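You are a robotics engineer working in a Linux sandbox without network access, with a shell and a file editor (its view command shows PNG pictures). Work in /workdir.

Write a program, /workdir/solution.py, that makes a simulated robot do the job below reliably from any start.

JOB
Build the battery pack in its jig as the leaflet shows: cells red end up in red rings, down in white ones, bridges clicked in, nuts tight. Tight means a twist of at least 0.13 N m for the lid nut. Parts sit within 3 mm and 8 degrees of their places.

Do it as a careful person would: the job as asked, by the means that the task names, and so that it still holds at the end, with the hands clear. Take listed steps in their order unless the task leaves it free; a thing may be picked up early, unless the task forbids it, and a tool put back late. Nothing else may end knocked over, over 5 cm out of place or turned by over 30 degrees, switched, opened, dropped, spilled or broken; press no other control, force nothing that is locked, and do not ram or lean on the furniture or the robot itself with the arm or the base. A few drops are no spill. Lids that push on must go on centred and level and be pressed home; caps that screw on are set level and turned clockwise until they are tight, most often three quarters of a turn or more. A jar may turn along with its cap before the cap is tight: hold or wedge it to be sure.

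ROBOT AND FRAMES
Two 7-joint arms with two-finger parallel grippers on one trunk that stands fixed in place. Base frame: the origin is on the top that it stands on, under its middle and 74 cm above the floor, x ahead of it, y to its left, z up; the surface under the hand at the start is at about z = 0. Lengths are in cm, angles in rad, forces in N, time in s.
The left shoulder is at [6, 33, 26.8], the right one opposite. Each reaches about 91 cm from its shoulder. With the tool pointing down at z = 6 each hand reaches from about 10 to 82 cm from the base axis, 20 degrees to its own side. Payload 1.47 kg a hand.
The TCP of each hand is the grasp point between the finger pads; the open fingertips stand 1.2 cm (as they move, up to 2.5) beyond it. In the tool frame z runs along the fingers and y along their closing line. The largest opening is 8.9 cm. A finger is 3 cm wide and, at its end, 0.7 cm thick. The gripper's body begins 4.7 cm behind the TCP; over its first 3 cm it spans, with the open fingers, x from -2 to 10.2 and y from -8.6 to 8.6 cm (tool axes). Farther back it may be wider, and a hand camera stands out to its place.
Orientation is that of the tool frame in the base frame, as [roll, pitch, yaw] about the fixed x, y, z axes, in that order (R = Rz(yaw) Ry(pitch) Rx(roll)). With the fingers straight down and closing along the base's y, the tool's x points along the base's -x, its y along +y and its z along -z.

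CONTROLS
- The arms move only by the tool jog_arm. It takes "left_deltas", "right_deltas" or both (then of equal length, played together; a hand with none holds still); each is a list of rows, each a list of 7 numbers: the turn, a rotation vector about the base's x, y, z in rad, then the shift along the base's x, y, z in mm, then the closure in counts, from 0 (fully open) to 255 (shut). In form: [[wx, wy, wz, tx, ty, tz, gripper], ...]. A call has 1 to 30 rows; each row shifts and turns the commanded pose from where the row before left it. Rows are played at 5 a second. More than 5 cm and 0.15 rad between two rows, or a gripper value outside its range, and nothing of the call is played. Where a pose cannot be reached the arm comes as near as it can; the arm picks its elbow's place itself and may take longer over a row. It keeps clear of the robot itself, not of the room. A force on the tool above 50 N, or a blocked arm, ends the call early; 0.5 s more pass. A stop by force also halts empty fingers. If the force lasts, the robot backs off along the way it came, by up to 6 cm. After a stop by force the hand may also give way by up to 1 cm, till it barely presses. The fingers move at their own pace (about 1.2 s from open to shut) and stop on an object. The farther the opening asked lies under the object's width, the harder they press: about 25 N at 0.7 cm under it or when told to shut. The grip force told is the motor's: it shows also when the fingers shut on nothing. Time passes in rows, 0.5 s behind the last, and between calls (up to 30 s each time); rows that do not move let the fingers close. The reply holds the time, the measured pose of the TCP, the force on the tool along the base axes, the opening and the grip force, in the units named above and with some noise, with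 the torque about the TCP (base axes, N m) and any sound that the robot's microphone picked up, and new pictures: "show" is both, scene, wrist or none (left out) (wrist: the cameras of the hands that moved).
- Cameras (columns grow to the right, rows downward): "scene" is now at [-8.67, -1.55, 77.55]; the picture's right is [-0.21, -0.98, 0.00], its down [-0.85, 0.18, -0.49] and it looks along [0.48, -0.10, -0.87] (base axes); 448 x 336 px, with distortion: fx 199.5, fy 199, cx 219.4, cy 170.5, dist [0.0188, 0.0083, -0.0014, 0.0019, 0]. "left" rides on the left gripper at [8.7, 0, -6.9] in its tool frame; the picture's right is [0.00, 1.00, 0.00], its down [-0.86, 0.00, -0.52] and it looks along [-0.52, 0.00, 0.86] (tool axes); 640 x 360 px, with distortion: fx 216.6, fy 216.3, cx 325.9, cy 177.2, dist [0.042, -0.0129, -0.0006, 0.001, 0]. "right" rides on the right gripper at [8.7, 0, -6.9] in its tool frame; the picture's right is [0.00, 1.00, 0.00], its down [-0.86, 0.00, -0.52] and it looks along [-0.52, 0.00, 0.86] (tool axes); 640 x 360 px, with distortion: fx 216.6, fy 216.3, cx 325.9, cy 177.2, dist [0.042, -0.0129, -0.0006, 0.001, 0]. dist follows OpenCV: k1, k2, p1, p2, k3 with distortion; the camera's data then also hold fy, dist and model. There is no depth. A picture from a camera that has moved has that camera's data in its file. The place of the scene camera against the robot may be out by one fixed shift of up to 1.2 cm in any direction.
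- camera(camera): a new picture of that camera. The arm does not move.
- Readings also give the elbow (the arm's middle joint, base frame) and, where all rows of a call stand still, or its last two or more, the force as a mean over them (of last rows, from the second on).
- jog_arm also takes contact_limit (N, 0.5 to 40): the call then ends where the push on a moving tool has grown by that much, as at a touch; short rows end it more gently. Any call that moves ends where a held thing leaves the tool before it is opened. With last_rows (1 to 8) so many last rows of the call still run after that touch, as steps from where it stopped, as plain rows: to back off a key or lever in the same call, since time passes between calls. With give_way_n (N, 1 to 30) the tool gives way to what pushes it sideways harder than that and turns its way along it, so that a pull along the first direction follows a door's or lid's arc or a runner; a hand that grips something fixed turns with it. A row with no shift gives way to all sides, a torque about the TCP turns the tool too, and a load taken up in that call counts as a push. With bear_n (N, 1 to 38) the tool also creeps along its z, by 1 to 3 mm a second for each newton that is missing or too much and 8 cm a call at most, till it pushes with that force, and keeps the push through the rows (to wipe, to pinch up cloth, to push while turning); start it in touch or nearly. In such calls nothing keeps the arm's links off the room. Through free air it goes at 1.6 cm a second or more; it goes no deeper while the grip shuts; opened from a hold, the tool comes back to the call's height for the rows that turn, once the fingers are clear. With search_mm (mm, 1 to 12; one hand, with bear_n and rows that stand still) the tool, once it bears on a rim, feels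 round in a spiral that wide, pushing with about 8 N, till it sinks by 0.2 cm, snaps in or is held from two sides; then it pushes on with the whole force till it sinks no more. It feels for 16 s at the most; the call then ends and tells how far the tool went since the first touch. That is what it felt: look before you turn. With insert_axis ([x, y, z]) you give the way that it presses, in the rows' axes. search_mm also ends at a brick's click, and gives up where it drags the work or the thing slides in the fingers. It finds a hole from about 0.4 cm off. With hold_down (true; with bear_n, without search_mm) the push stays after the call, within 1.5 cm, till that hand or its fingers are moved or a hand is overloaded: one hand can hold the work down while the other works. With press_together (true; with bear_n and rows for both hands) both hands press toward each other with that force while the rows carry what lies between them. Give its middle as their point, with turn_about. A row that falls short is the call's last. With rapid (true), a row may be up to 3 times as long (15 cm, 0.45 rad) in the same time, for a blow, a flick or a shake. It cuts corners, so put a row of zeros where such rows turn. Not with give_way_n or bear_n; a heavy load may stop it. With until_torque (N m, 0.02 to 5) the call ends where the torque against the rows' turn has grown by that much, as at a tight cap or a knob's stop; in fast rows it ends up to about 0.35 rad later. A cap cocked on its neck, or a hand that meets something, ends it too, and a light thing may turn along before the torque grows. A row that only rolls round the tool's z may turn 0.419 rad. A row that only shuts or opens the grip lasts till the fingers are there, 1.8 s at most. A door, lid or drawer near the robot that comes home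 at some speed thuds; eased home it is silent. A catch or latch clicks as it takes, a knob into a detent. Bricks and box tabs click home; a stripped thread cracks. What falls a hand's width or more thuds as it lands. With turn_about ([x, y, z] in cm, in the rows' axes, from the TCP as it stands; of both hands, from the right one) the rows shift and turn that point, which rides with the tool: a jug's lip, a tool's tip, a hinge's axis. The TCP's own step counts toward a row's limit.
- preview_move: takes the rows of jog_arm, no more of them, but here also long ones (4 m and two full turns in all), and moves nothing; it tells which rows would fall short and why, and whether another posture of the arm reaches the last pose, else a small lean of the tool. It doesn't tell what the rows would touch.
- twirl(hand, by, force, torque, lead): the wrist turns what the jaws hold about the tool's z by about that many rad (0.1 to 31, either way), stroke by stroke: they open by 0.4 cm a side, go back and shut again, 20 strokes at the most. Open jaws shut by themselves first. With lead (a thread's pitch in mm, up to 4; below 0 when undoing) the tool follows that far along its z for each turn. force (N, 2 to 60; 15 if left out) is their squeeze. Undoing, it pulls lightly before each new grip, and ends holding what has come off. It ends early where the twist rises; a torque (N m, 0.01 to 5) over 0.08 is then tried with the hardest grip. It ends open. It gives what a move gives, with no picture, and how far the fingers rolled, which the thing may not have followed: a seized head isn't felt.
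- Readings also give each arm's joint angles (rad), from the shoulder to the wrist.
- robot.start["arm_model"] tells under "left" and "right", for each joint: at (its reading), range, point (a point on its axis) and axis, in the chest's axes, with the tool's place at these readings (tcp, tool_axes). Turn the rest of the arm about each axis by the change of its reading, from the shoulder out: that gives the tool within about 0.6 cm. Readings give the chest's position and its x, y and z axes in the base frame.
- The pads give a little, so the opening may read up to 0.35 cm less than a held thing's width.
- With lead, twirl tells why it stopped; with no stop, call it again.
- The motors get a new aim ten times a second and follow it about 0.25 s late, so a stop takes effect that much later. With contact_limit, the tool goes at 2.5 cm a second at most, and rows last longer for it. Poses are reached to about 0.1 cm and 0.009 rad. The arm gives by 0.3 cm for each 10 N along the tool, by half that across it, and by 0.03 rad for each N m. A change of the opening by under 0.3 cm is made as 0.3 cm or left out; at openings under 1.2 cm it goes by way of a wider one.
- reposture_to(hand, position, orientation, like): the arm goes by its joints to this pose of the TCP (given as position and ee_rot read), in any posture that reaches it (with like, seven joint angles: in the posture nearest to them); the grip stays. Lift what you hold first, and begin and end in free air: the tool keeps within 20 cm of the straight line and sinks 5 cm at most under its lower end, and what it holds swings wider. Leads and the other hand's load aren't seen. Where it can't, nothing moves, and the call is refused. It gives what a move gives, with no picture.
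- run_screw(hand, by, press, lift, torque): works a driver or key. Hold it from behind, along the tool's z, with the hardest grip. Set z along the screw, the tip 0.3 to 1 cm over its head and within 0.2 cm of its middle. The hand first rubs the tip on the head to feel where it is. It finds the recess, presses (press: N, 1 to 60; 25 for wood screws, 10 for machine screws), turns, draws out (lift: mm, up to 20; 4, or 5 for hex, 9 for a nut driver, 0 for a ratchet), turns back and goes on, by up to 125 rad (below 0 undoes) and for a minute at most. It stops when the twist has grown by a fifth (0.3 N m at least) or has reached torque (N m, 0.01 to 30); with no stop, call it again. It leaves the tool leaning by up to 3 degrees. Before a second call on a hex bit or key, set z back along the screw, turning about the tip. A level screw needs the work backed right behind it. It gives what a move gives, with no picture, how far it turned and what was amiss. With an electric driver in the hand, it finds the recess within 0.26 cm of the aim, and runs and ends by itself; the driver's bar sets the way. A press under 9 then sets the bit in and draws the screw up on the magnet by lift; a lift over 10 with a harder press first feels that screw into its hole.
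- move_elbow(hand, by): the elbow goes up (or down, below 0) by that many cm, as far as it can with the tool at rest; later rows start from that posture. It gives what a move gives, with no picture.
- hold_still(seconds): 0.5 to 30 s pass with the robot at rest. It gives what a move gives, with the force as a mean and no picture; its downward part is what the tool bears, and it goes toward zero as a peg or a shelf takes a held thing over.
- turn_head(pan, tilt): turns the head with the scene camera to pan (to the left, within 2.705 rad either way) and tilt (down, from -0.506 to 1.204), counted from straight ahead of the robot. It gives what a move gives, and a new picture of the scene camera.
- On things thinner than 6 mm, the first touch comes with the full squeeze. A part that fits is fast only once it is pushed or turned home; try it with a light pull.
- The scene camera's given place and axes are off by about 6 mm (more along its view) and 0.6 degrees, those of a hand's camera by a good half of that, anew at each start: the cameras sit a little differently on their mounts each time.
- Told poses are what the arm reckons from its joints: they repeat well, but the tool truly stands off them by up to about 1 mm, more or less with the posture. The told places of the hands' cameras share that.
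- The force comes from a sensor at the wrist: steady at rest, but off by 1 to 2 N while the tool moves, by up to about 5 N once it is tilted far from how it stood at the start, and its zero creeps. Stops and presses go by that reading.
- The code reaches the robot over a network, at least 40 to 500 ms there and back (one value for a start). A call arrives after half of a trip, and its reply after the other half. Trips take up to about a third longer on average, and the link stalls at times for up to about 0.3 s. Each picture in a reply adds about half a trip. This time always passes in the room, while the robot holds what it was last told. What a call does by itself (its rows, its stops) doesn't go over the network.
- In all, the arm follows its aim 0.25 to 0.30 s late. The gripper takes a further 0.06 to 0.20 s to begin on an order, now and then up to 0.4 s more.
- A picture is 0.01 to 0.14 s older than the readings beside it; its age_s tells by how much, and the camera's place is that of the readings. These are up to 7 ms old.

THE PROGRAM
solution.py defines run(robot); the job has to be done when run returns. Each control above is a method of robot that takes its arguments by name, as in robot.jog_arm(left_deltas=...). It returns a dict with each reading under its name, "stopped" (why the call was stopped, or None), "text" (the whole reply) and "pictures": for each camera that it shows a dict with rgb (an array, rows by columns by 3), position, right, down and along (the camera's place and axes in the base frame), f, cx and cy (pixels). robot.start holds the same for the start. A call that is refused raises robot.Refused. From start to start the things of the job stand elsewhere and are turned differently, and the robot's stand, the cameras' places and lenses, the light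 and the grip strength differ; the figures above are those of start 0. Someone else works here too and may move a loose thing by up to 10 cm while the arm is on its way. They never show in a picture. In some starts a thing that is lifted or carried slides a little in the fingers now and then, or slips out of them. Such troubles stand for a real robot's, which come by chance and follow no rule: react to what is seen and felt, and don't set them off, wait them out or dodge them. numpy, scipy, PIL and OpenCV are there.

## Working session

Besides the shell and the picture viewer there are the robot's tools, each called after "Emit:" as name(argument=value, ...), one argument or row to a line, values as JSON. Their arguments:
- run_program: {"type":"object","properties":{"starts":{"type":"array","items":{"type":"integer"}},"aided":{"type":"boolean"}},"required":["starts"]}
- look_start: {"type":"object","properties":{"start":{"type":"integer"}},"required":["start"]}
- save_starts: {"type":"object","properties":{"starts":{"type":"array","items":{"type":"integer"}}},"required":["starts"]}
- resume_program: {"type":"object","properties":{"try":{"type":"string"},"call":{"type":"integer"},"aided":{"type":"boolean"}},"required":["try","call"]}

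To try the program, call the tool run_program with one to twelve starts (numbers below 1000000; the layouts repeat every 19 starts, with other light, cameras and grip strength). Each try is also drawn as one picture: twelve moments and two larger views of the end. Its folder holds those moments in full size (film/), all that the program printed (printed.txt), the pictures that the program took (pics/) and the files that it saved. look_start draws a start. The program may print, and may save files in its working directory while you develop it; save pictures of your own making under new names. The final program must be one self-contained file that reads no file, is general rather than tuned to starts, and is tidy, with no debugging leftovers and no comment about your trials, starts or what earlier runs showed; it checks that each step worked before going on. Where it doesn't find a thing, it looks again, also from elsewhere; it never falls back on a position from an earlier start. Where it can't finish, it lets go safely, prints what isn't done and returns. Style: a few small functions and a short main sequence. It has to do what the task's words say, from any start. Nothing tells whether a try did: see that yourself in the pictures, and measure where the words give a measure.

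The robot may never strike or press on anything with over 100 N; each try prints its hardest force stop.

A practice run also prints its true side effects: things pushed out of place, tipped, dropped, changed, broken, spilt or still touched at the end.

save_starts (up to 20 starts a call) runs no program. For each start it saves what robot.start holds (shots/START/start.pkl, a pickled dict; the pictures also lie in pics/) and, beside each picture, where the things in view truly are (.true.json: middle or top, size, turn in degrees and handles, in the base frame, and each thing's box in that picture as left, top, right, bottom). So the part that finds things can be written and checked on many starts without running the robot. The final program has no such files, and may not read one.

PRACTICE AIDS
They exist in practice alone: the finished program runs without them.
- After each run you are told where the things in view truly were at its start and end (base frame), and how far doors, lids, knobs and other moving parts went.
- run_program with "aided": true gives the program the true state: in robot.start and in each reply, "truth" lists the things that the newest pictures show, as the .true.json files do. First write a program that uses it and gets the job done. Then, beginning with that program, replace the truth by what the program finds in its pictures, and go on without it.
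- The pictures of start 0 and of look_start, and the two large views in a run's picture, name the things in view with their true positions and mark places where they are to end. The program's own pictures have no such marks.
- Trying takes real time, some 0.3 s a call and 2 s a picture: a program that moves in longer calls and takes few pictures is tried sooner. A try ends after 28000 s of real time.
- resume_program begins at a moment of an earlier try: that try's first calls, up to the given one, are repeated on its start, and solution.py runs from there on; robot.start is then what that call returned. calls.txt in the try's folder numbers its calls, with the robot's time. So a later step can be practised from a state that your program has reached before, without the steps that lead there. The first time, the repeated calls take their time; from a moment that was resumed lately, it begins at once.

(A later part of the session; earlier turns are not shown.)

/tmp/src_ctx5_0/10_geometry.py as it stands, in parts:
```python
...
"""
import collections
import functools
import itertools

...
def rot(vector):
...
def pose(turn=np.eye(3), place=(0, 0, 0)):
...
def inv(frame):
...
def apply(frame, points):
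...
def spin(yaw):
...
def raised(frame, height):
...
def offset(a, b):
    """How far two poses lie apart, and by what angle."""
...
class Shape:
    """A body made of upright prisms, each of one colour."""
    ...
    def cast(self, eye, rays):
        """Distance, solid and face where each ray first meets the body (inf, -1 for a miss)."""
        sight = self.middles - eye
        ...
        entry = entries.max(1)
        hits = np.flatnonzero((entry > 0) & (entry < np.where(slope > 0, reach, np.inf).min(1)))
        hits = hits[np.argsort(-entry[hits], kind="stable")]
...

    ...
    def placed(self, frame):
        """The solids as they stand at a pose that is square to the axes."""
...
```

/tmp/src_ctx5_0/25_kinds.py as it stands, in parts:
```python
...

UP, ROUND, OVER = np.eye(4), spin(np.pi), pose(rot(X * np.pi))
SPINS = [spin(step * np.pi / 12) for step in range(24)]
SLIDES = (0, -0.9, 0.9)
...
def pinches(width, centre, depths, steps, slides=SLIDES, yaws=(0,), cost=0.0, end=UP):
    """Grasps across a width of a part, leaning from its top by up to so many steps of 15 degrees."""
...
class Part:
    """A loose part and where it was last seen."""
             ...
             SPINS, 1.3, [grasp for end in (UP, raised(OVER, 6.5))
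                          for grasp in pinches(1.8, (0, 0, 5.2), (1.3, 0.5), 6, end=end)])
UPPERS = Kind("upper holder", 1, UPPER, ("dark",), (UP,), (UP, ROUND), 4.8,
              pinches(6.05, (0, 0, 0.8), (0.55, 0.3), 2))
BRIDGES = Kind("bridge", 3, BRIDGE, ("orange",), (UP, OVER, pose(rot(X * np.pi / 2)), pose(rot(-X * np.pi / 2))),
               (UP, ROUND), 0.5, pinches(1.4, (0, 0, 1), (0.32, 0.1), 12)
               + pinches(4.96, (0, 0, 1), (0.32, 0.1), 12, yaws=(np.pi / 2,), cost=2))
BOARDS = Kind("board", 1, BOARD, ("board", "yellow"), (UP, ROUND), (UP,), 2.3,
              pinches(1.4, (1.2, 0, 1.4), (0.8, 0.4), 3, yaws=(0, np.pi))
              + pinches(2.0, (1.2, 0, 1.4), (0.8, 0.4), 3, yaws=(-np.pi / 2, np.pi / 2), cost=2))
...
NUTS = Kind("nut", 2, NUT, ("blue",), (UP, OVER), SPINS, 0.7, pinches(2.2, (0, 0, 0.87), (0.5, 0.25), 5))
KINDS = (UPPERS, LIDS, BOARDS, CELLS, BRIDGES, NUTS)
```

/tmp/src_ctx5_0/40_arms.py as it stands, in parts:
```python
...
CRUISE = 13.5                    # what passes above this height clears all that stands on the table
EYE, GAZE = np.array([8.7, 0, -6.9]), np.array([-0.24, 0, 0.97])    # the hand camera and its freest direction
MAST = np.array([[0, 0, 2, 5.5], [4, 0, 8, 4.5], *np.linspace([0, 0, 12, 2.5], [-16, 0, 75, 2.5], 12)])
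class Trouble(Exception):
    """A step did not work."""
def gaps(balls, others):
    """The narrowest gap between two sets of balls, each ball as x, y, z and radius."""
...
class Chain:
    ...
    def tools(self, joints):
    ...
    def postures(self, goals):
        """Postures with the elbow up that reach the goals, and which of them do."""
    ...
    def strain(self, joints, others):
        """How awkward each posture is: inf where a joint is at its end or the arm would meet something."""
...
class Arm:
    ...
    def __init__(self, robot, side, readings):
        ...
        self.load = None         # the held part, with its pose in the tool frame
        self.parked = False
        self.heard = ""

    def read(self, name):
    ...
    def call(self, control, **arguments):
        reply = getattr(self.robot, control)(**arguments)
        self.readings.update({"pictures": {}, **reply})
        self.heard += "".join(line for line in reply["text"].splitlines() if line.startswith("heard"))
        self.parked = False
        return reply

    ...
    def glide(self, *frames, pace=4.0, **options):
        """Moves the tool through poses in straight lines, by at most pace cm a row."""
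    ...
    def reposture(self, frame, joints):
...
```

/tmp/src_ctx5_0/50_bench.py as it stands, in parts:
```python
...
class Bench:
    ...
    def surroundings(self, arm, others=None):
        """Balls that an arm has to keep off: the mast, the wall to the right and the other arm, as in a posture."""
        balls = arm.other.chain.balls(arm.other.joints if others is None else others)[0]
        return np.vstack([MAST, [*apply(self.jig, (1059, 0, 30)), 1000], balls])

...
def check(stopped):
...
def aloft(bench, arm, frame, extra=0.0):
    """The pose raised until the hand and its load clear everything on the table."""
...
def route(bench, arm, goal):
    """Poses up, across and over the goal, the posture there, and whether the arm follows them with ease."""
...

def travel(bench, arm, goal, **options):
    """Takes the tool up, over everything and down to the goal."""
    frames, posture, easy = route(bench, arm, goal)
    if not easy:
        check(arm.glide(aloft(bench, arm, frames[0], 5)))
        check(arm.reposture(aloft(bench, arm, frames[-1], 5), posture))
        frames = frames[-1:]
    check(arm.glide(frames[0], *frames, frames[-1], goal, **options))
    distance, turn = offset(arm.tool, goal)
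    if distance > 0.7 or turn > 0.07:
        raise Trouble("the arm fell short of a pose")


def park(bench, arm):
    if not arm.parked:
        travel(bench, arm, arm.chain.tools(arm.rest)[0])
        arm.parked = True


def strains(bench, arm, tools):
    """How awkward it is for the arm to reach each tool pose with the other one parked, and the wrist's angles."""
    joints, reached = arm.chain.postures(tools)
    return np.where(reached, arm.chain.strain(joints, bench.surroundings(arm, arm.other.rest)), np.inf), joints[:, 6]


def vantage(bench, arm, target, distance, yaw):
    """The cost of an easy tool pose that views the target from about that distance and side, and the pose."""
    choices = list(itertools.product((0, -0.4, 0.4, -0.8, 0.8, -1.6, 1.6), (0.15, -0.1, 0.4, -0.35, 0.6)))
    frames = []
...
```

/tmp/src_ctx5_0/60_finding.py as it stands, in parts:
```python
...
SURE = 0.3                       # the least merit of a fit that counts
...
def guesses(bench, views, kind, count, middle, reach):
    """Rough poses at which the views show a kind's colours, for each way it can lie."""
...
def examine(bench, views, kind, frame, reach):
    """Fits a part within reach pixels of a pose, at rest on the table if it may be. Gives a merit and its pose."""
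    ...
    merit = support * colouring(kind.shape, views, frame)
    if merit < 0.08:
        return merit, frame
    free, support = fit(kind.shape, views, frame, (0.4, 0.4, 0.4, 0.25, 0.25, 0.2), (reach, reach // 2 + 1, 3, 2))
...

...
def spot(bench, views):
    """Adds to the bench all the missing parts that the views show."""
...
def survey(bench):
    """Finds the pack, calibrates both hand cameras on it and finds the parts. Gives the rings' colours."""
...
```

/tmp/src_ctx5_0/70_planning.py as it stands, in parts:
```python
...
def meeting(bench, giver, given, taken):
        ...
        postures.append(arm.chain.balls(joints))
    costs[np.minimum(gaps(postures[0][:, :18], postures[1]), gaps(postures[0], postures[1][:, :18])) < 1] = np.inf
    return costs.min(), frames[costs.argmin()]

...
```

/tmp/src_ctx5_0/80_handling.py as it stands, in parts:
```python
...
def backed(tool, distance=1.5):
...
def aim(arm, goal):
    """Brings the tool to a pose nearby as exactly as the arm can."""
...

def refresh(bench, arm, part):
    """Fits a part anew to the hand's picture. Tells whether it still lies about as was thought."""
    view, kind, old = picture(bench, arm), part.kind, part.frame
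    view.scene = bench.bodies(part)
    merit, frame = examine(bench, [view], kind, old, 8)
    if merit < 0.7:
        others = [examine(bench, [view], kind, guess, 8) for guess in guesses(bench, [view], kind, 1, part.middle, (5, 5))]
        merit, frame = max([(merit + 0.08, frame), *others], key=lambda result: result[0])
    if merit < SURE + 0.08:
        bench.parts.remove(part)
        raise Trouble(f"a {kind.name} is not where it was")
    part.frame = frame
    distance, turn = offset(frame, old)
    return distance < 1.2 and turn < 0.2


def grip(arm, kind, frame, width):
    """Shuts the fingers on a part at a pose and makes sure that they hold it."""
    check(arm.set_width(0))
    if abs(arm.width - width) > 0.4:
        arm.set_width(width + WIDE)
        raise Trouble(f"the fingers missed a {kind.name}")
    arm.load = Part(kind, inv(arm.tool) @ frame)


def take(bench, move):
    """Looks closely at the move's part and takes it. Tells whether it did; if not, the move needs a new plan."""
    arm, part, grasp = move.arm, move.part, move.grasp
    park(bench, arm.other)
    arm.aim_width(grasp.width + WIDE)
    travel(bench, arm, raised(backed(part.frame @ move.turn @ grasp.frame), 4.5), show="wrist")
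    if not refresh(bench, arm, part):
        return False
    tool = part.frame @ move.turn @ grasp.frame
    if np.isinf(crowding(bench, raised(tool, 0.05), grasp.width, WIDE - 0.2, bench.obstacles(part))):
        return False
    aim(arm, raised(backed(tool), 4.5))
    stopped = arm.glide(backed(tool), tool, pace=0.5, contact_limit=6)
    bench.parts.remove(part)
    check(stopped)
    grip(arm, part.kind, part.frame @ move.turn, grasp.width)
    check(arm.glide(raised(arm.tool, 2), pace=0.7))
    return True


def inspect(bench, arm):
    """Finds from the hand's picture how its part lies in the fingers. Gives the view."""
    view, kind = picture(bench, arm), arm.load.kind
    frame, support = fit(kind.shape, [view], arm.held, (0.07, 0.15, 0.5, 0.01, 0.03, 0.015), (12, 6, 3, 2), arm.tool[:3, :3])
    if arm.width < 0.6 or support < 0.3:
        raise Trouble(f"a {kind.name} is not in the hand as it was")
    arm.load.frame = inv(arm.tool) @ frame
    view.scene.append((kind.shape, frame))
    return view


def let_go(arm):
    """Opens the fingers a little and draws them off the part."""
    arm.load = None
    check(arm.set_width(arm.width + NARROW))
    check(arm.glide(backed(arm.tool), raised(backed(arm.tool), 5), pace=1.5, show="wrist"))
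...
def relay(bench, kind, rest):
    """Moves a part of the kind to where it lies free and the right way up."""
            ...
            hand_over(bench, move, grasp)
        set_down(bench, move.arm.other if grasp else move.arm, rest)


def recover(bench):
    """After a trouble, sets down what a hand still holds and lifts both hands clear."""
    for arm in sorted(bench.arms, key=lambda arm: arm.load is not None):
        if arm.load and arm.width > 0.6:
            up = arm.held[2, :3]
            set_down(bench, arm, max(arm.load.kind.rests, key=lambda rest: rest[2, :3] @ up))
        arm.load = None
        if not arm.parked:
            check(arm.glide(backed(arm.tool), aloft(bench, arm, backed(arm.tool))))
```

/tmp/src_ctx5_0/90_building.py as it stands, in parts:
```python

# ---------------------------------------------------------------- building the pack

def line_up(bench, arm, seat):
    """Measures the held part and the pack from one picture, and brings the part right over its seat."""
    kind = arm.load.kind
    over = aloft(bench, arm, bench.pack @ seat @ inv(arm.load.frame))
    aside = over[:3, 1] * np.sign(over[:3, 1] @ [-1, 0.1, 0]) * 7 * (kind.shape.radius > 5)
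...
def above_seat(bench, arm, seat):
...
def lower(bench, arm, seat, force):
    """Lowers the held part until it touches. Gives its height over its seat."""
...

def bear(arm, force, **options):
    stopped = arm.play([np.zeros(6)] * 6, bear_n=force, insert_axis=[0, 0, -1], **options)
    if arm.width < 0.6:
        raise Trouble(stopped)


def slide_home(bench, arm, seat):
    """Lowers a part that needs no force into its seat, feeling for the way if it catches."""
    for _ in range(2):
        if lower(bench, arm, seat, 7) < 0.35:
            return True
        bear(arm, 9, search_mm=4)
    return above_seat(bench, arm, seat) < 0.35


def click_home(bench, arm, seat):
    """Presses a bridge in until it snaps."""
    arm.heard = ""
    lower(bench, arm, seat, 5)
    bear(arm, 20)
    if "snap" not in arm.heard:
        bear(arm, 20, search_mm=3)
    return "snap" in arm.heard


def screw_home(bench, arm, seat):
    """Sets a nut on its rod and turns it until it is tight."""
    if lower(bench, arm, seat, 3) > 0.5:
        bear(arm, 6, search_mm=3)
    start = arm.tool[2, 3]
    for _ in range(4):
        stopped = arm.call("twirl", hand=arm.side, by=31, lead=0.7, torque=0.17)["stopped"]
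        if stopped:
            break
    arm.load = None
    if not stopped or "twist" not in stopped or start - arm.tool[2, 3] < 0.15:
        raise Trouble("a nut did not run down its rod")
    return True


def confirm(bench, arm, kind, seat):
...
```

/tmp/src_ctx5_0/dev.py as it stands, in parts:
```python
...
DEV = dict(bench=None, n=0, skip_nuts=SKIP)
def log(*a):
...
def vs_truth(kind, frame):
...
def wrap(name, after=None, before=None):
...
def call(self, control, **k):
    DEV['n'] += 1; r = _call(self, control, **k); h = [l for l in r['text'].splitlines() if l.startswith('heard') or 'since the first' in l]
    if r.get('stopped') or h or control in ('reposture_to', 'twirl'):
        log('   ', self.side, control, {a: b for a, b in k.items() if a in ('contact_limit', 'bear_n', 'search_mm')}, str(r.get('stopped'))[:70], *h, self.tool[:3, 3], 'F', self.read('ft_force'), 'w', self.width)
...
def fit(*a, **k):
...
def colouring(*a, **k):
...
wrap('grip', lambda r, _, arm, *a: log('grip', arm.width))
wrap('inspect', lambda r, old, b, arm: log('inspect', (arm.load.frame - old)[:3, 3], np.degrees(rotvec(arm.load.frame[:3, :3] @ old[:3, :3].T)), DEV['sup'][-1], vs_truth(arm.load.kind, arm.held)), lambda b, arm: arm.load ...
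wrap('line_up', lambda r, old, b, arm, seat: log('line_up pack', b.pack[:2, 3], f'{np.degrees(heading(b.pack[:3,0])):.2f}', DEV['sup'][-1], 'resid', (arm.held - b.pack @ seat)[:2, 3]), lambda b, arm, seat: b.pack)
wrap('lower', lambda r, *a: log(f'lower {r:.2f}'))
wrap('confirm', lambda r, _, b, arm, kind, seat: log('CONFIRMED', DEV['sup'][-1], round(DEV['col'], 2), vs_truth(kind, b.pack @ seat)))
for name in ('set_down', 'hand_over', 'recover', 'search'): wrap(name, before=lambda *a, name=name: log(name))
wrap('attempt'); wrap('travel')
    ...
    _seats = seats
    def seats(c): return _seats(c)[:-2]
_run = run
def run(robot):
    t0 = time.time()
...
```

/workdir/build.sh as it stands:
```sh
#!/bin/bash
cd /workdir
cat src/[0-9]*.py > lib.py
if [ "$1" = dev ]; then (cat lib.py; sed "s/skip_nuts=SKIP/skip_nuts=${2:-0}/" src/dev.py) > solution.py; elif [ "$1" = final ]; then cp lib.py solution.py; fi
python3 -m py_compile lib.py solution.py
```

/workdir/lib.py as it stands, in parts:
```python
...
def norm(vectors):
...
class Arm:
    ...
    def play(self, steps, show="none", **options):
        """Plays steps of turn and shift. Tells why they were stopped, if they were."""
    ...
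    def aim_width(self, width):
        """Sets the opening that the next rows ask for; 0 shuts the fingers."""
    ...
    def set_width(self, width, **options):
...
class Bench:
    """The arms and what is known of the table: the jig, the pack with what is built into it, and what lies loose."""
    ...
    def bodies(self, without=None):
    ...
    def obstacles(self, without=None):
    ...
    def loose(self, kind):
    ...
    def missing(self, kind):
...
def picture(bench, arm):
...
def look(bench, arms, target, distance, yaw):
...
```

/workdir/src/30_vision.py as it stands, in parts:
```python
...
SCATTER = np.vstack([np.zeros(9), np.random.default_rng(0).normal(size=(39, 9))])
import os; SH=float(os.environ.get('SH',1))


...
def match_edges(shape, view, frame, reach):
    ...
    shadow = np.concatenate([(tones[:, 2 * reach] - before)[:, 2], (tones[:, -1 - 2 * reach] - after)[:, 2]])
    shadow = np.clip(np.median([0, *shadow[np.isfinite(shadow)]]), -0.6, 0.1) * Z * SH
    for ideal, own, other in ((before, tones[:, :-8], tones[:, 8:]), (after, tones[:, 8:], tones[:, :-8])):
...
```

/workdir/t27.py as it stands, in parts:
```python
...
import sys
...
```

```bash
cd /workdir && python3 - <<'EOF'
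def sub(f,*pairs):
    s=open('src/'+f).read()
    for a,b in zip(pairs[::2],pairs[1::2]):
        assert s.count(a)==1,(f,a,s.count(a)); s=s.replace(a,b)
    open('src/'+f,'w').write(s)
open('ed.py','w').write('''def sub(f,*pairs):
    s=open('/workdir/src/'+f).read()
    for a,b in zip(pairs[::2],pairs[1::2]):
        assert s.count(a)==1,(f,a,s.count(a)); s=s.replace(a,b)
    open('/workdir/src/'+f,'w').write(s)
def redef(f,name,new):
    """replace the top-level def/class `name` by new text"""
    import re
    s=open('/workdir/src/'+f).read(); m=re.search(r'^(def|class) '+name+r'\\b.*?(?=\\n\\n\\n|\\Z)',s,re.S|re.M); assert m,name
    tail=s[m.end():]
    open('/workdir/src/'+f,'w').write(s[:m.start()]+new.strip('\\n')+(tail if tail else '\\n'))
''')
sub('10_geometry.py','(entry > 0) &','(entry > 2) &','first meets the body (inf, -1 for a miss)','first meets the body, from 2 cm on (inf, -1 for a miss)')
sub('30_vision.py',"import os; SH=float(os.environ.get('SH',1))\n",'',' * Z * SH',' * Z')
sub('40_arms.py','''        self.parked = False
        self.heard = ""
''','''        self.source = None       # the pose from which that part was taken
        self.shunned = []        # tool poses at which something went wrong
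        self.parked = False
        self.heard = ""
''','''        reply = getattr(self.robot, control)(**arguments)
''','''        try:
            reply = getattr(self.robot, control)(**arguments)
        except self.robot.Refused as refusal:
            raise Trouble(f"{control} was refused: {refusal}") from refusal
''')
sub('50_bench.py','''[*apply(self.jig, (1059, 0, 30)), 1000], balls])''','''[*apply(self.jig, (1059, 0, 30)), 1000], balls + [0, 0, 0, MARGIN]])''')
sub('40_arms.py','''EYE, GAZE =''','''MARGIN = 2.0                     # that the robot keeps between its arms
EYE, GAZE =''')
EOF
cat > /tmp/e.py <<'EOF'
from ed import *
redef('50_bench.py','travel','''
def travel(bench, arm, goal, **options):
    """Takes the tool up, over everything and down to the goal."""
    arm.shunned.append(goal)
    frames, posture, easy = route(bench, arm, goal)
    if not easy:
        check(arm.glide(aloft(bench, arm, frames[0], 5)))
        check(arm.reposture(aloft(bench, arm, frames[-1], 5), posture))
        frames = frames[-1:]
    check(arm.glide(frames[0], *frames, frames[-1], goal, **options))
    distance, turn = offset(arm.tool, goal)
    if distance > 0.7 or turn > 0.07:
        raise Trouble("the arm fell short of a pose")
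    arm.shunned.pop()
''')
redef('50_bench.py','park','''
def park(bench, arm):
    if not arm.parked:
        rest = arm.rest
        travel(bench, arm, arm.chain.tools(rest)[0])
        if abs(arm.joints - rest)[0, 0] > 0.25:
            check(arm.reposture(arm.tool, rest[0]))
        arm.parked = True
''')
redef('50_bench.py','strains','''
def strains(bench, arm, tools):
    """How awkward it is for the arm to reach each tool pose with the other one parked, and the wrist's angles."""
    joints, reached = arm.chain.postures(tools)
    costs = arm.chain.strain(joints, bench.surroundings(arm, arm.other.rest))
    for frame in arm.shunned:
        costs += 3 * np.exp(-(((tools - frame)[:, :3] * [1.5, 1.5, 1.5, 0.1]) ** 2).sum((1, 2)))
    return np.where(reached, costs, np.inf), joints[:, 6]
''')
sub('70_planning.py','''    costs[np.minimum(gaps(postures[0][:, :18], postures[1]), gaps(postures[0], postures[1][:, :18])) < 1] = np.inf
''','''    room = np.minimum(gaps(postures[0][:, :18], postures[1]), gaps(postures[0], postures[1][:, :18]))
    costs[room < MARGIN + 0.5] = np.inf
''')
EOF
PYTHONPATH=. python3 /tmp/e.py && ./build.sh && export OMP_NUM_THREADS=1 && time python3 t23.py
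```

```text
1 9s
0 10s ce:l2.1/g0.3<15,15> [RELAY bridge [ 31. -15.   2.] l4.4/g2.3<15,15> to [ 26. -16.] 1s] bo:l1.4<7,0>
2 13s [HANDOVER cell [19. 25.  1.] l9.6/g4.7<30,64> g0.0 3s] br:l5.1/g2.0 br:r6.9/g2.1<15,15>
3 20s [HANDOVER cell [12. 19.  1.] l10.1/g4.7<30,64> g0.0 3s] br:l4.4/g2.1<14,0> [RELAY bridge [22. -2.  2.] l6.3/g2.3<30,30> to [36.  8.] 3s] bo:l1.7<17,0> li:l2.9<1,0> [RELAY nut [34. -3.  1.] l4.1/g1.8 to [38. 10.] 4s]
5 7s up:l1.5<9,0>
4 17s ce:l2.3/g0.3<15,15> ce:r2.8/g0.3<15,15> br:r3.9/g2.0 br:r5.4/g2.0<15,0> br:l7.8/g2.1<16,15> [RELAY nut [35.  8.  1.] l3.4/g1.8 to [38. -6.] 4s]
6 11s [RELAY bridge [ 15. -19.   1.] l5.5/g2.3<15,15> to [41.  6.] 3s] li:r3.6<1,0>
7 10s ce:l2.8/g0.3<15,15> [RELAY bridge [ 22. -21.   1.] l5.0/g2.3<14,15> to [26. -6.] 1s]
9 18s ce:r3.5/g0.3<15,15> br:r3.6/g2.0 [RELAY bridge [  1. -20.   1.] r8.0/g4.3<30,30> to [36.  8.] 2s] [RELAY bridge [23. -3.  2.] r5.1/g3.8 to [36. 20.] 2s] bo:l3.0<15,0> [RELAY nut [41. -7.  1.] l8.3/g4.1<0,45> to [38. 20.] 1s]
8 22s br:l4.9/g1.8 [RELAY bridge [ 20. -42.   2.] r6.5/g2.3<15,15> to [36.  0.] 4s] [RELAY nut [34. -9.  1.] r4.6/g1.8<15,15> to [38. 10.] 6s]
10 13s ce:l2.5/g0.3<15,15> [RELAY bridge [  7. -20.   1.] r8.9/g4.3<30,30> to [36.  8.] 3s] [RELAY bridge [ 18. -26.   1.] l8.2/g4.4<18,30> to [ 21. -16.] 1s]
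11 13s ce:r4.4/g0.3<15,15> br:r3.2/g2.0 br:l4.8<3,0>
12 12s ce:l2.1/g0.3<15,15> br:l3.6/g2.0 [RELAY bridge [ 20. -37.   2.] l5.8/g2.3<15,15> to [36.  6.] 3s]
13 11s ce:l2.3/g0.3<15,15> br:l6.2/g2.1<15,15>
14 7s br:l3.9/g2.0
15 12s br:r6.8/g2.1<15,15> [RELAY nut [ 39. -13.   1.] r3.6/g1.8 to [42.  6.] 4s] [RELAY nut [ 46. -10.   1.] r5.8/g2.3<8,30> to [42. 14.] 1s]
16 12s ce:l2.3/g0.3<15,15> ce:r3.2/g0.3<15,15> up:r1.7<6,0> br:r3.2/g2.0 [NONE bridge [ 15. -14.   1.] 36] bo:l0.8<8,0>
17 12s [HANDOVER bridge [ 19. -30.   1.] l12.9/g8.7<15,86> g0.0 1s] [RELAY nut [40. -4.  1.] r3.7/g1.5 to [42.  6.] 4s]
18 12s ce:l2.3/g0.3<15,15> [RELAY bridge [ 22. -24.   1.] l5.0/g2.3<8,15> to [41. 16.] 0s] [HANDOVER bridge [20. -0.  1.] l5.4/g3.6<0,45> g0.0 4s]
real	2m7.034s
user	3m39.652s
sys	0m11.213s
```

```bash
cd /workdir && grep -A17 "== start 16 " truth_all.txt | grep -v cell; cat > t29.py <<'EOF'
from t23 import *
b=bench_of(16); p=min(b.loose(BRIDGES),key=lambda p:norm(p.middle-[14.7,-13.9,1])); print(p.frame)
ob=b.obstacles(p); kind=BRIDGES
for g in kind.grasps:
    T=p.frame@kind.turns@g.frame
    if np.isfinite(leaning(T)).any() and g.width>2:
        c=[crowding(b,t,g.width,WIDE,ob) for t in T]
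        if np.isfinite(c).any(): print(round(g.cost,1),[lean(t) for t in T],np.array(c),[strains(b,a,T)[0] for a in b.arms], efforts(b,b.arms,T,g.width,WIDE,ob)[0].ravel())
EOF
python3 t29.py
```

```text
== start 16 [40.46, 36.74, 28.77] [38.99, 3.63, 30.73] [-3.141, 0.002, -3.14] [-3.141, 0.0, -3.142] [0.054, 1.148] [0.02, 0.01, 26.82]
   battery pack l [57.2, 4.4, 13.3] [42.0, 19.3, 26.5] -93.0 0 [0.0, 26.5]
   contact bridge [14.7, -13.9, 0.7] [1.4, 5.0, 1.4] 19.0 90 [0.0, 1.4]
   contact bridge [18.7, -20.3, 1.5] [1.4, 5.0, 1.4] -41.0 0 [0.8, 2.2]
   contact bridge [25.9, -6.6, 1.5] [1.4, 5.0, 1.4] -60.0 0 [0.8, 2.2]
   lid nut        [36.7, 2.9, 1.5] [2.2, 2.2, 1.3] -90.0 0 [0.8, 2.1]
   lid nut        [40.3, 8.1, 1.5] [2.2, 2.2, 1.3] -93.0 0 [0.8, 2.1]
   pack lid       [36.5, -11.5, 1.5] [12.6, 5.6, 1.4] -90.0 0 [0.8, 2.2]
   protection boa [29.3, -16.6, 2.8] [12.2, 4.0, 2.2] -91.0 8 [0.8, 4.8]
== start 17 [41.23, 21.01, 31.23] [41.9, -19.66, 30.06] [3.142, 0.0, -3.14] [3.141, 0.002, 3.14] [-0.079, 1.107] [-0.01, -0.01, 26.8]
[[ -0.33  -0.     0.95  14.04]
 [  0.95  -0.     0.33 -14.13]
 [  0.     1.     0.     0.7 ]
 [  0.     0.     0.     1.  ]]
8.5 [60, 120] [1.48  inf] [array([inf, inf]), array([inf, inf])] [inf inf inf inf]
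```

```bash
cd /workdir && cat > t29.py <<'EOF'
from t23 import *
b=bench_of(16); p=min(b.loose(BRIDGES),key=lambda p:norm(p.middle-[14.7,-13.9,1])); print(b.pack[:3,3])
b.parts=[q for q in b.parts if q is p or q.kind not in (BRIDGES,CELLS,UPPERS)]
ob=b.obstacles(p); kind=BRIDGES
for g in kind.grasps:
    T=p.frame@kind.turns@g.frame
    if np.isfinite(leaning(T)).any() and g.width>2:
        c=[crowding(b,t,g.width,WIDE,ob) for t in T]
        if np.isfinite(c).any(): print(round(g.cost,1),[lean(t) for t in T],np.array(c),[strains(b,a,T)[0] for a in b.arms], efforts(b,b.arms,T,g.width,WIDE,ob)[0].ravel())
EOF
python3 t29.py; ls shots/16/pics
```

```text
[28.5  5.5  0.8]
8.5 [60, 120] [1.48  inf] [array([inf, inf]), array([inf, inf])] [inf inf inf inf]
000_left.json
000_left.png
000_left.true.json
000_right.json
000_right.png
000_right.true.json
000_scene.json
000_scene.png
000_scene.true.json
```

```bash
cd /workdir && cat > /tmp/e.py <<'EOF'
from ed import *
sub('25_kinds.py','''               + pinches(4.96, (0, 0, 1), (0.32, 0.1), 12, yaws=(np.pi / 2,), cost=2))
''','''               + pinches(4.96, (0, 0, 1), (0.32, 0.1), 12, yaws=(np.pi / 2,), cost=2)
               + pinches(4.96, (0, 0, 0.4), (0.1,), 2, yaws=(np.pi / 2,), cost=6, end=raised(ASIDE, 1)))
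''','''UP, ROUND, OVER = np.eye(4), spin(np.pi), pose(rot(X * np.pi))
''','''UP, ROUND, OVER, ASIDE = np.eye(4), spin(np.pi), pose(rot(X * np.pi)), pose(rot(X * np.pi / 2))
''','(UP, OVER, pose(rot(X * np.pi / 2)), pose(rot(-X * np.pi / 2))),','(UP, OVER, ASIDE, inv(ASIDE)),',
'(0, 0, 5.2), (1.3, 0.5), 6','(0, 0, 5.2), (1.3, 0.5, -0.1), 6')
sub('60_finding.py','    if merit < 0.08:\n','    if not 0.08 < merit < 0.65:\n')
redef('80_handling.py','refresh','''
def refresh(bench, arm, part):
    """Fits a part anew to the hand's picture. Tells whether it still lies about as was thought."""
    view, kind, old = picture(bench, arm), part.kind, part.frame
    view.scene = bench.bodies(part)
    merit, frame = examine(bench, [view], kind, old, 8)
    if merit < 0.65:
        starts = guesses(bench, [view], kind, 1, part.middle, (5, 5))
        others = [examine(bench, [view], kind, start, 8) for start in starts]
        merit, frame = max([(merit + 0.08, frame), *others], key=lambda result: result[0])
    if merit < SURE + 0.08:
        bench.parts.remove(part)
        raise Trouble(f"a {kind.name} is not where it was")
    part.frame = frame
    distance, turn = offset(frame, old)
    return distance < 1.2 and turn < 0.2
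''')
redef('80_handling.py','grip','''
def grip(arm, kind, frame, width):
    """Shuts the fingers on a part at a pose and makes sure that they hold it."""
    stopped = arm.set_width(0)
    if stopped or abs(arm.width - width) > 0.4:
        arm.set_width(max(width, arm.width) + NARROW)
        raise Trouble(f"the fingers missed a {kind.name}")
    arm.load, arm.source = Part(kind, inv(arm.tool) @ frame), frame
''')
redef('80_handling.py','take','''
def take(bench, move):
    """Looks closely at the move's part and takes it. Tells whether it did; if not, the move needs a new plan."""
    arm, part, grasp = move.arm, move.part, move.grasp
    park(bench, arm.other)
    arm.aim_width(grasp.width + WIDE)
    travel(bench, arm, raised(backed(part.frame @ move.turn @ grasp.frame), 4.5), show="wrist")
    if not refresh(bench, arm, part):
        return False
    tool = part.frame @ move.turn @ grasp.frame
    if np.isinf(crowding(bench, raised(tool, 0.05), grasp.width, WIDE - 0.2, bench.obstacles(part))):
        return False
    aim(arm, raised(backed(tool), 4.5))
    bench.parts.remove(part)
    arm.shunned.append(tool)
    check(arm.glide(backed(tool), tool, pace=0.5, contact_limit=6))
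    grip(arm, part.kind, part.frame @ move.turn, grasp.width)
    arm.shunned.pop()
    check(arm.glide(raised(arm.tool, 2), pace=0.7))
    return True
''')
redef('80_handling.py','inspect','''
def inspect(bench, arm):
    """Finds from the hand's picture how its part lies in the fingers, where it may have slid. Gives the view."""
    view, kind, held = picture(bench, arm), arm.load.kind, arm.held
    spread = (0.07, 0.15, 0.4, 0.01, 0.03, 0.015)
    fits = [fit(kind.shape, [view], raised(held, -slide), spread, (8, 4, 2), arm.tool[:3, :3])
            for slide in (0, 0.7, 1.4, 2.1)]
    frame, support = max(fits, key=lambda result: result[1] - 0.08 * offset(result[0], held)[0])
    if arm.width < 0.6 or support < 0.3:
        raise Trouble(f"a {kind.name} is not in the hand as it was")
    slide = (apply(held, kind.shape.middle) - apply(frame, kind.shape.middle))[2]
    arm.load.frame = inv(arm.tool) @ raised(frame, slide * (abs(slide) < 0.45))
    view.scene.append((kind.shape, frame))
    return view
''')
redef('80_handling.py','set_down','''
def set_down(bench, arm, goals):
    """Sets the held part down at the easiest of some poses."""
    kind, grasp = arm.load.kind, inv(arm.load.frame)
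    tools = np.array([raised(goal @ grasp, 0.3) for goal in goals]).reshape(-1, 4, 4)
    costs, wrists = efforts(bench, [arm], tools, round(arm.width, 1), NARROW, bench.obstacles())
    costs += 0.2 * abs(wrists - arm.joints[0, 6])
    if np.isinf(costs.min(initial=np.inf)):
        raise Trouble(f"there is no place to set a {kind.name} down")
    tool = tools[costs.argmin()]
    travel(bench, arm, raised(tool, 2.5))
    arm.glide(raised(tool, -0.9), pace=0.2, contact_limit=4)
    bench.parts.append(Part(kind, goals[costs.argmin()]))
    let_go(arm)
''')
sub('80_handling.py','''        set_down(bench, move.arm.other if grasp else move.arm, rest)
''','''        set_down(bench, move.arm.other if grasp else move.arm, berths(bench, kind, rest))
''')
redef('80_handling.py','recover','''
def recover(bench):
    """After a trouble, sets down what a hand still holds and lifts both hands clear."""
    for arm in sorted(bench.arms, key=lambda arm: arm.load is not None):
        if arm.load:
            arm.call("hold_still", seconds=1.5)
        if arm.load and arm.width > 0.6:
            rest = max(arm.load.kind.rests, key=lambda rest: rest[2, :3] @ arm.held[2, :3])
            set_down(bench, arm, [*berths(bench, arm.load.kind, rest), arm.source])
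        arm.load = None
        if not arm.parked:
            check(arm.glide(backed(arm.tool), aloft(bench, arm, backed(arm.tool))))
''')
s=open('src/90_building.py').read()
s=s[:s.index('def bear(')]+'''def bear(arm, force, **options):
    """Presses straight down. Tells whether a search found its hole."""
    stopped = arm.play([np.zeros(6)] * 6, bear_n=force, insert_axis=[0, 0, -1], **options) or ""
    if "left the tool" in stopped:
        raise Trouble(stopped)
    return "it sank" in stopped


def slide_home(bench, arm, seat):
    """Lowers a part that needs no force into its seat, feeling for the way if it catches."""
    for _ in range(2):
        if lower(bench, arm, seat, 7) < 0.55:
            return True
        bear(arm, 9, search_mm=5)
    return above_seat(bench, arm, seat) < 0.55


def click_home(bench, arm, seat):
    """Brings a bridge's pins into their holes and presses until it snaps."""
    arm.heard = ""
    if lower(bench, arm, seat, 5) > 0.3 and not bear(arm, 9, search_mm=5) and above_seat(bench, arm, seat) > 0.3:
        return False
    if "snap" not in arm.heard:
        bear(arm, 20)
    if "snap" not in arm.heard:
        let_go(arm)
        raise Trouble("a bridge did not click in")
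    return True


def tighten(arm):
    """Turns the nut between the fingers until it is tight. Gives how far it went down."""
    arm.load, start = None, arm.tool[2, 3]
    for _ in range(3):
        stopped = arm.call("twirl", hand=arm.side, by=31, lead=0.7, torque=TIGHT)["stopped"]
        if stopped and "rose to the torque" in stopped:
            return start - arm.tool[2, 3]
    raise Trouble("a nut did not get tight")


def screw_home(bench, arm, seat):
    """Sets a nut on its rod and turns it until it is tight."""
    if lower(bench, arm, seat, 3) > 0.55 and not bear(arm, 6, search_mm=4) and above_seat(bench, arm, seat) > 0.55:
        return False
    if tighten(arm) < 0.15:
        raise Trouble("a nut did not run down its rod")
    return True


def seated(bench, views, kind, seat):
    """Whether the views show a part of the kind in its seat."""
    place = bench.pack @ seat
    frame, support = fit(kind.shape, views, place, (0.15, 0.15, 0.15, 0.02, 0.02, 0.03), (5, 3, 2))
    return support * colouring(kind.shape, views, frame) > SURE and offset(frame, place)[0] < 0.5


def finish(bench, kind, seat):
    """Presses in a bridge, or tightens a nut, that stands in its seat without being held."""
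    grasp = kind.grasps[0]
    if kind is BRIDGES:
        grasp = grasp._replace(frame=raised(grasp.frame, 1.2), width=0.1)
    move = plan(bench, [Part(kind, bench.pack @ seat)], bench.pack @ seat @ kind.turns, [grasp])
    if not move:
        raise Trouble(f"a {kind.name} cannot be reached in its seat")
    arm, tool = move.arm, move.goal @ grasp.frame
    park(bench, arm.other)
    arm.aim_width(grasp.width + WIDE * (kind is NUTS))
    travel(bench, arm, raised(tool, 2.5))
    aim(arm, raised(tool, 2.5))
    check(arm.glide(raised(tool, 0.2), pace=0.4, contact_limit=6))
    if kind is NUTS:
        tighten(arm)
    else:
        bear(arm, 28)
    let_go(arm)


def regain(bench, kind, seat):
    """Clears the hands and looks for a part that has gone missing. Tells whether it was in its seat."""
    recover(bench)
    places = [arm.tool[:3, 3] * [1, 1, 0] for arm in bench.arms if not arm.parked]
    if not bench.missing(kind):
        return False
    views = [look(bench, bench.arms, (bench.pack @ seat)[:3, 3], 22, yaw) for yaw in (0, np.pi)]
    if not seated(bench, views, kind, seat):
        spot(bench, views)
        search(bench, [kind], places)
        return False
    if kind in (BRIDGES, NUTS):
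        finish(bench, kind, seat)
    return True


def attempt(bench, kind, seat):
    """Takes one step toward having a part of the kind in its seat. Tells whether it is there."""
    if not bench.loose(kind):
        raise Trouble(f"no {kind.name} was found")
    parts = [part for part in bench.loose(kind) if kind is not NUTS or part.frame[2, 2] > 0.998]
    grasps = [grasp for grasp in kind.grasps
              if grasp.cost < (0.1 if kind is NUTS else 3) and (seat @ grasp.frame)[2, 2] < -0.8]
    move = plan(bench, parts, bench.pack @ seat @ kind.turns, grasps)
    if not move:
        relay(bench, kind, kind.rests[int(seat[2, 2] < 0)])
        return False
    turned = inv(bench.pack) @ move.goal
    if not take(bench, move):
        return False
    home = {BRIDGES: click_home, NUTS: screw_home}.get(kind, slide_home)
    for _ in range(3):
        line_up(bench, move.arm, turned)
        if home(bench, move.arm, turned):
            let_go(move.arm)
            if not seated(bench, [picture(bench, move.arm)], kind, seat):
                raise Trouble(f"a {kind.name} is not seen in its place")
            return True
    raise Trouble(f"a {kind.name} did not go into its place")


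def fit_part(bench, kind, seat):
    """Gets a part of the kind into its seat, in spite of troubles on the way."""
    for trial in range(10):
        try:
            if (trial and regain(bench, kind, seat)) or attempt(bench, kind, seat):
                bench.stack = Shape(*bench.stack.solids, *kind.shape.placed(seat))
                bench.built.append(kind)
                return
        except Trouble as trouble:
            print(f"Trying again: {trouble}.")
    raise Trouble(f"a {kind.name} could not be fitted")


'''+s[s.index('def seats('):s.index('def run(')]+'''def withdraw(bench):
    """Sets down whatever is held and takes both hands out of the way."""
    for _ in range(3):
        with contextlib.suppress(Trouble):
            recover(bench)
            for arm in bench.arms:
                park(bench, arm)
            return


def run(robot):
    bench = Bench(robot)
    try:
        for kind, seat in seats(survey(bench)):
            fit_part(bench, kind, seat)
        print("The pack is built.")
    except Trouble as trouble:
        left = [kind.name for kind in KINDS if bench.built.count(kind) < kind.count]
        print(f"Stopped because {trouble}. Not fitted: {', '.join(left)}.")
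    withdraw(bench)
'''
s=s.replace('''building the pack

''','''building the pack

TIGHT = 0.17                     # N m, with a margin over the 0.13 that the job asks for


''',1)
open('src/90_building.py','w').write(s)
sub('10_geometry.py','import collections\n','import collections\nimport contextlib\n')
sub('dev.py',"""wrap('confirm', lambda r, _, b, arm, kind, seat: log('CONFIRMED', DEV['sup'][-1], round(DEV['col'], 2), vs_truth(kind, b.pack @ seat)))
for name in ('set_down', 'hand_over', 'recover', 'search')""","""wrap('seated', lambda r, _, b, v, kind, seat: log('SEATED', r, DEV['sup'][-1], round(DEV['col'], 2), vs_truth(kind, b.pack @ seat)))
for name in ('set_down', 'hand_over', 'recover', 'search', 'finish', 'regain')""",
"    if r.get('stopped') or h","    with open('replies.txt', 'a') as f: print(f\"#{DEV['n']}\", self.side, control, {a: (len(b) if 'deltas' in a else b) for a, b in k.items()}, r['text'], file=f)\n    if r.get('stopped') or h",
"DEV['sup'][-1], vs_truth(arm.load.kind, arm.held)","DEV['sup'], vs_truth(arm.load.kind, arm.held)")
EOF
PYTHONPATH=. python3 /tmp/e.py && ./build.sh dev 0 && export OMP_NUM_THREADS=1 && python3 t23.py 16 2 && grep -h "it sank" -r runs/013_start43/log.txt | head -2; grep -h -o "stopped[^']*twist[^']*" runs/010_start14/printed.txt | head -3; grep -h "twist" runs/010_start14/printed.txt | cut -c1-400 | head -3
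```

```text
16 13s ce:l1.0 ce:l0.7 ce:l2.3/g0.3<15,15> ce:r1.5 ce:r3.2/g0.3<15,15> ce:r1.5 up:r1.7<6,0> br:r3.2/g2.0 br:l3.9 [HANDOVER bridge [ 15. -14.   1.] l8.9/g6.0<0,45> g0.0 2s] br:l2.0 bo:l0.8<8,0> li:l1.4 nu:l1.3 nu:l1.5
2 16s ce:l0.5 ce:l0.6 ce:l0.6 ce:l0.3 [HANDOVER cell [19. 25.  1.] l7.7/g4.3<30,64> g0.0 8s] ce:l1.4 ce:l1.5 up:l1.7 br:l3.4 br:l5.1/g2.0 br:r6.9/g2.1<15,15> bo:r2.3 li:r1.7 nu:r1.6 nu:r1.8
 257.7 #89     left jog_arm {'bear_n': 9, 'search_mm': 4} stopped in row 6 (left hand): it sank and bears again, or is held from the left tool went since the first touch: [-0.09, 0.06, -4.55] [33.47 -9.62  9.04] F [1.  0.3 0.7] w 6.08
 455.2 #152     left jog_arm {'bear_n': 20, 'search_mm': 3} stopped in row 6 (left hand): it sank and bears again, or is held from the left tool went since the first touch: [0.24, 0.34, -0.38] heard: snap [33.9  -9.52 10.9 ] F [0.1 0.1 2.9] w 1.4
twirl 10.74 [[ 0.09 -0.28  0.61  2.56  0.2   0.83  0.68]]: t=649 p=[33.54 -9.71 13.88] F=[-0.1  0.1 -0.2] M=[ 0.    0.   -0.01] w=3.36 stop=the twist at the wrist rose to the torque asked for ['stops so far: 1, the hardest at 50 N', 'fingers rolled: 6.336', 'strokes: 5']
the twist at the wrist rose to the torque asked for ['left_mean force', 'right_mean force', 'fingers rolled', 'strokes']
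twirl 10.82 [[ 0.41  0.01  0.48  2.31 -0.03  0.82 -1.05]]: t=786 p=[33.49  0.68 13.87] F=[-0.2  0.2 -0.2] M=[-0.01 -0.02 -0.01] w=3.29 stop=the twist at the wrist rose to the torque asked for ['stops so far: 1, the hardest at 50 N', 'fingers rolled: 7.627', 'strokes: 6']
```

```bash
cd /workdir && cat > /tmp/e.py <<'EOF'
from ed import *
sub('90_building.py','''    arm.load, start = None, arm.tool[2, 3]
''','''    arm.load, start = None, arm.tool[2, 3]
    arm.aim_width(NUTS.grasps[0].width + WIDE)
''')
EOF
PYTHONPATH=. python3 /tmp/e.py && ./build.sh dev 0
```

```text
(no output)
```

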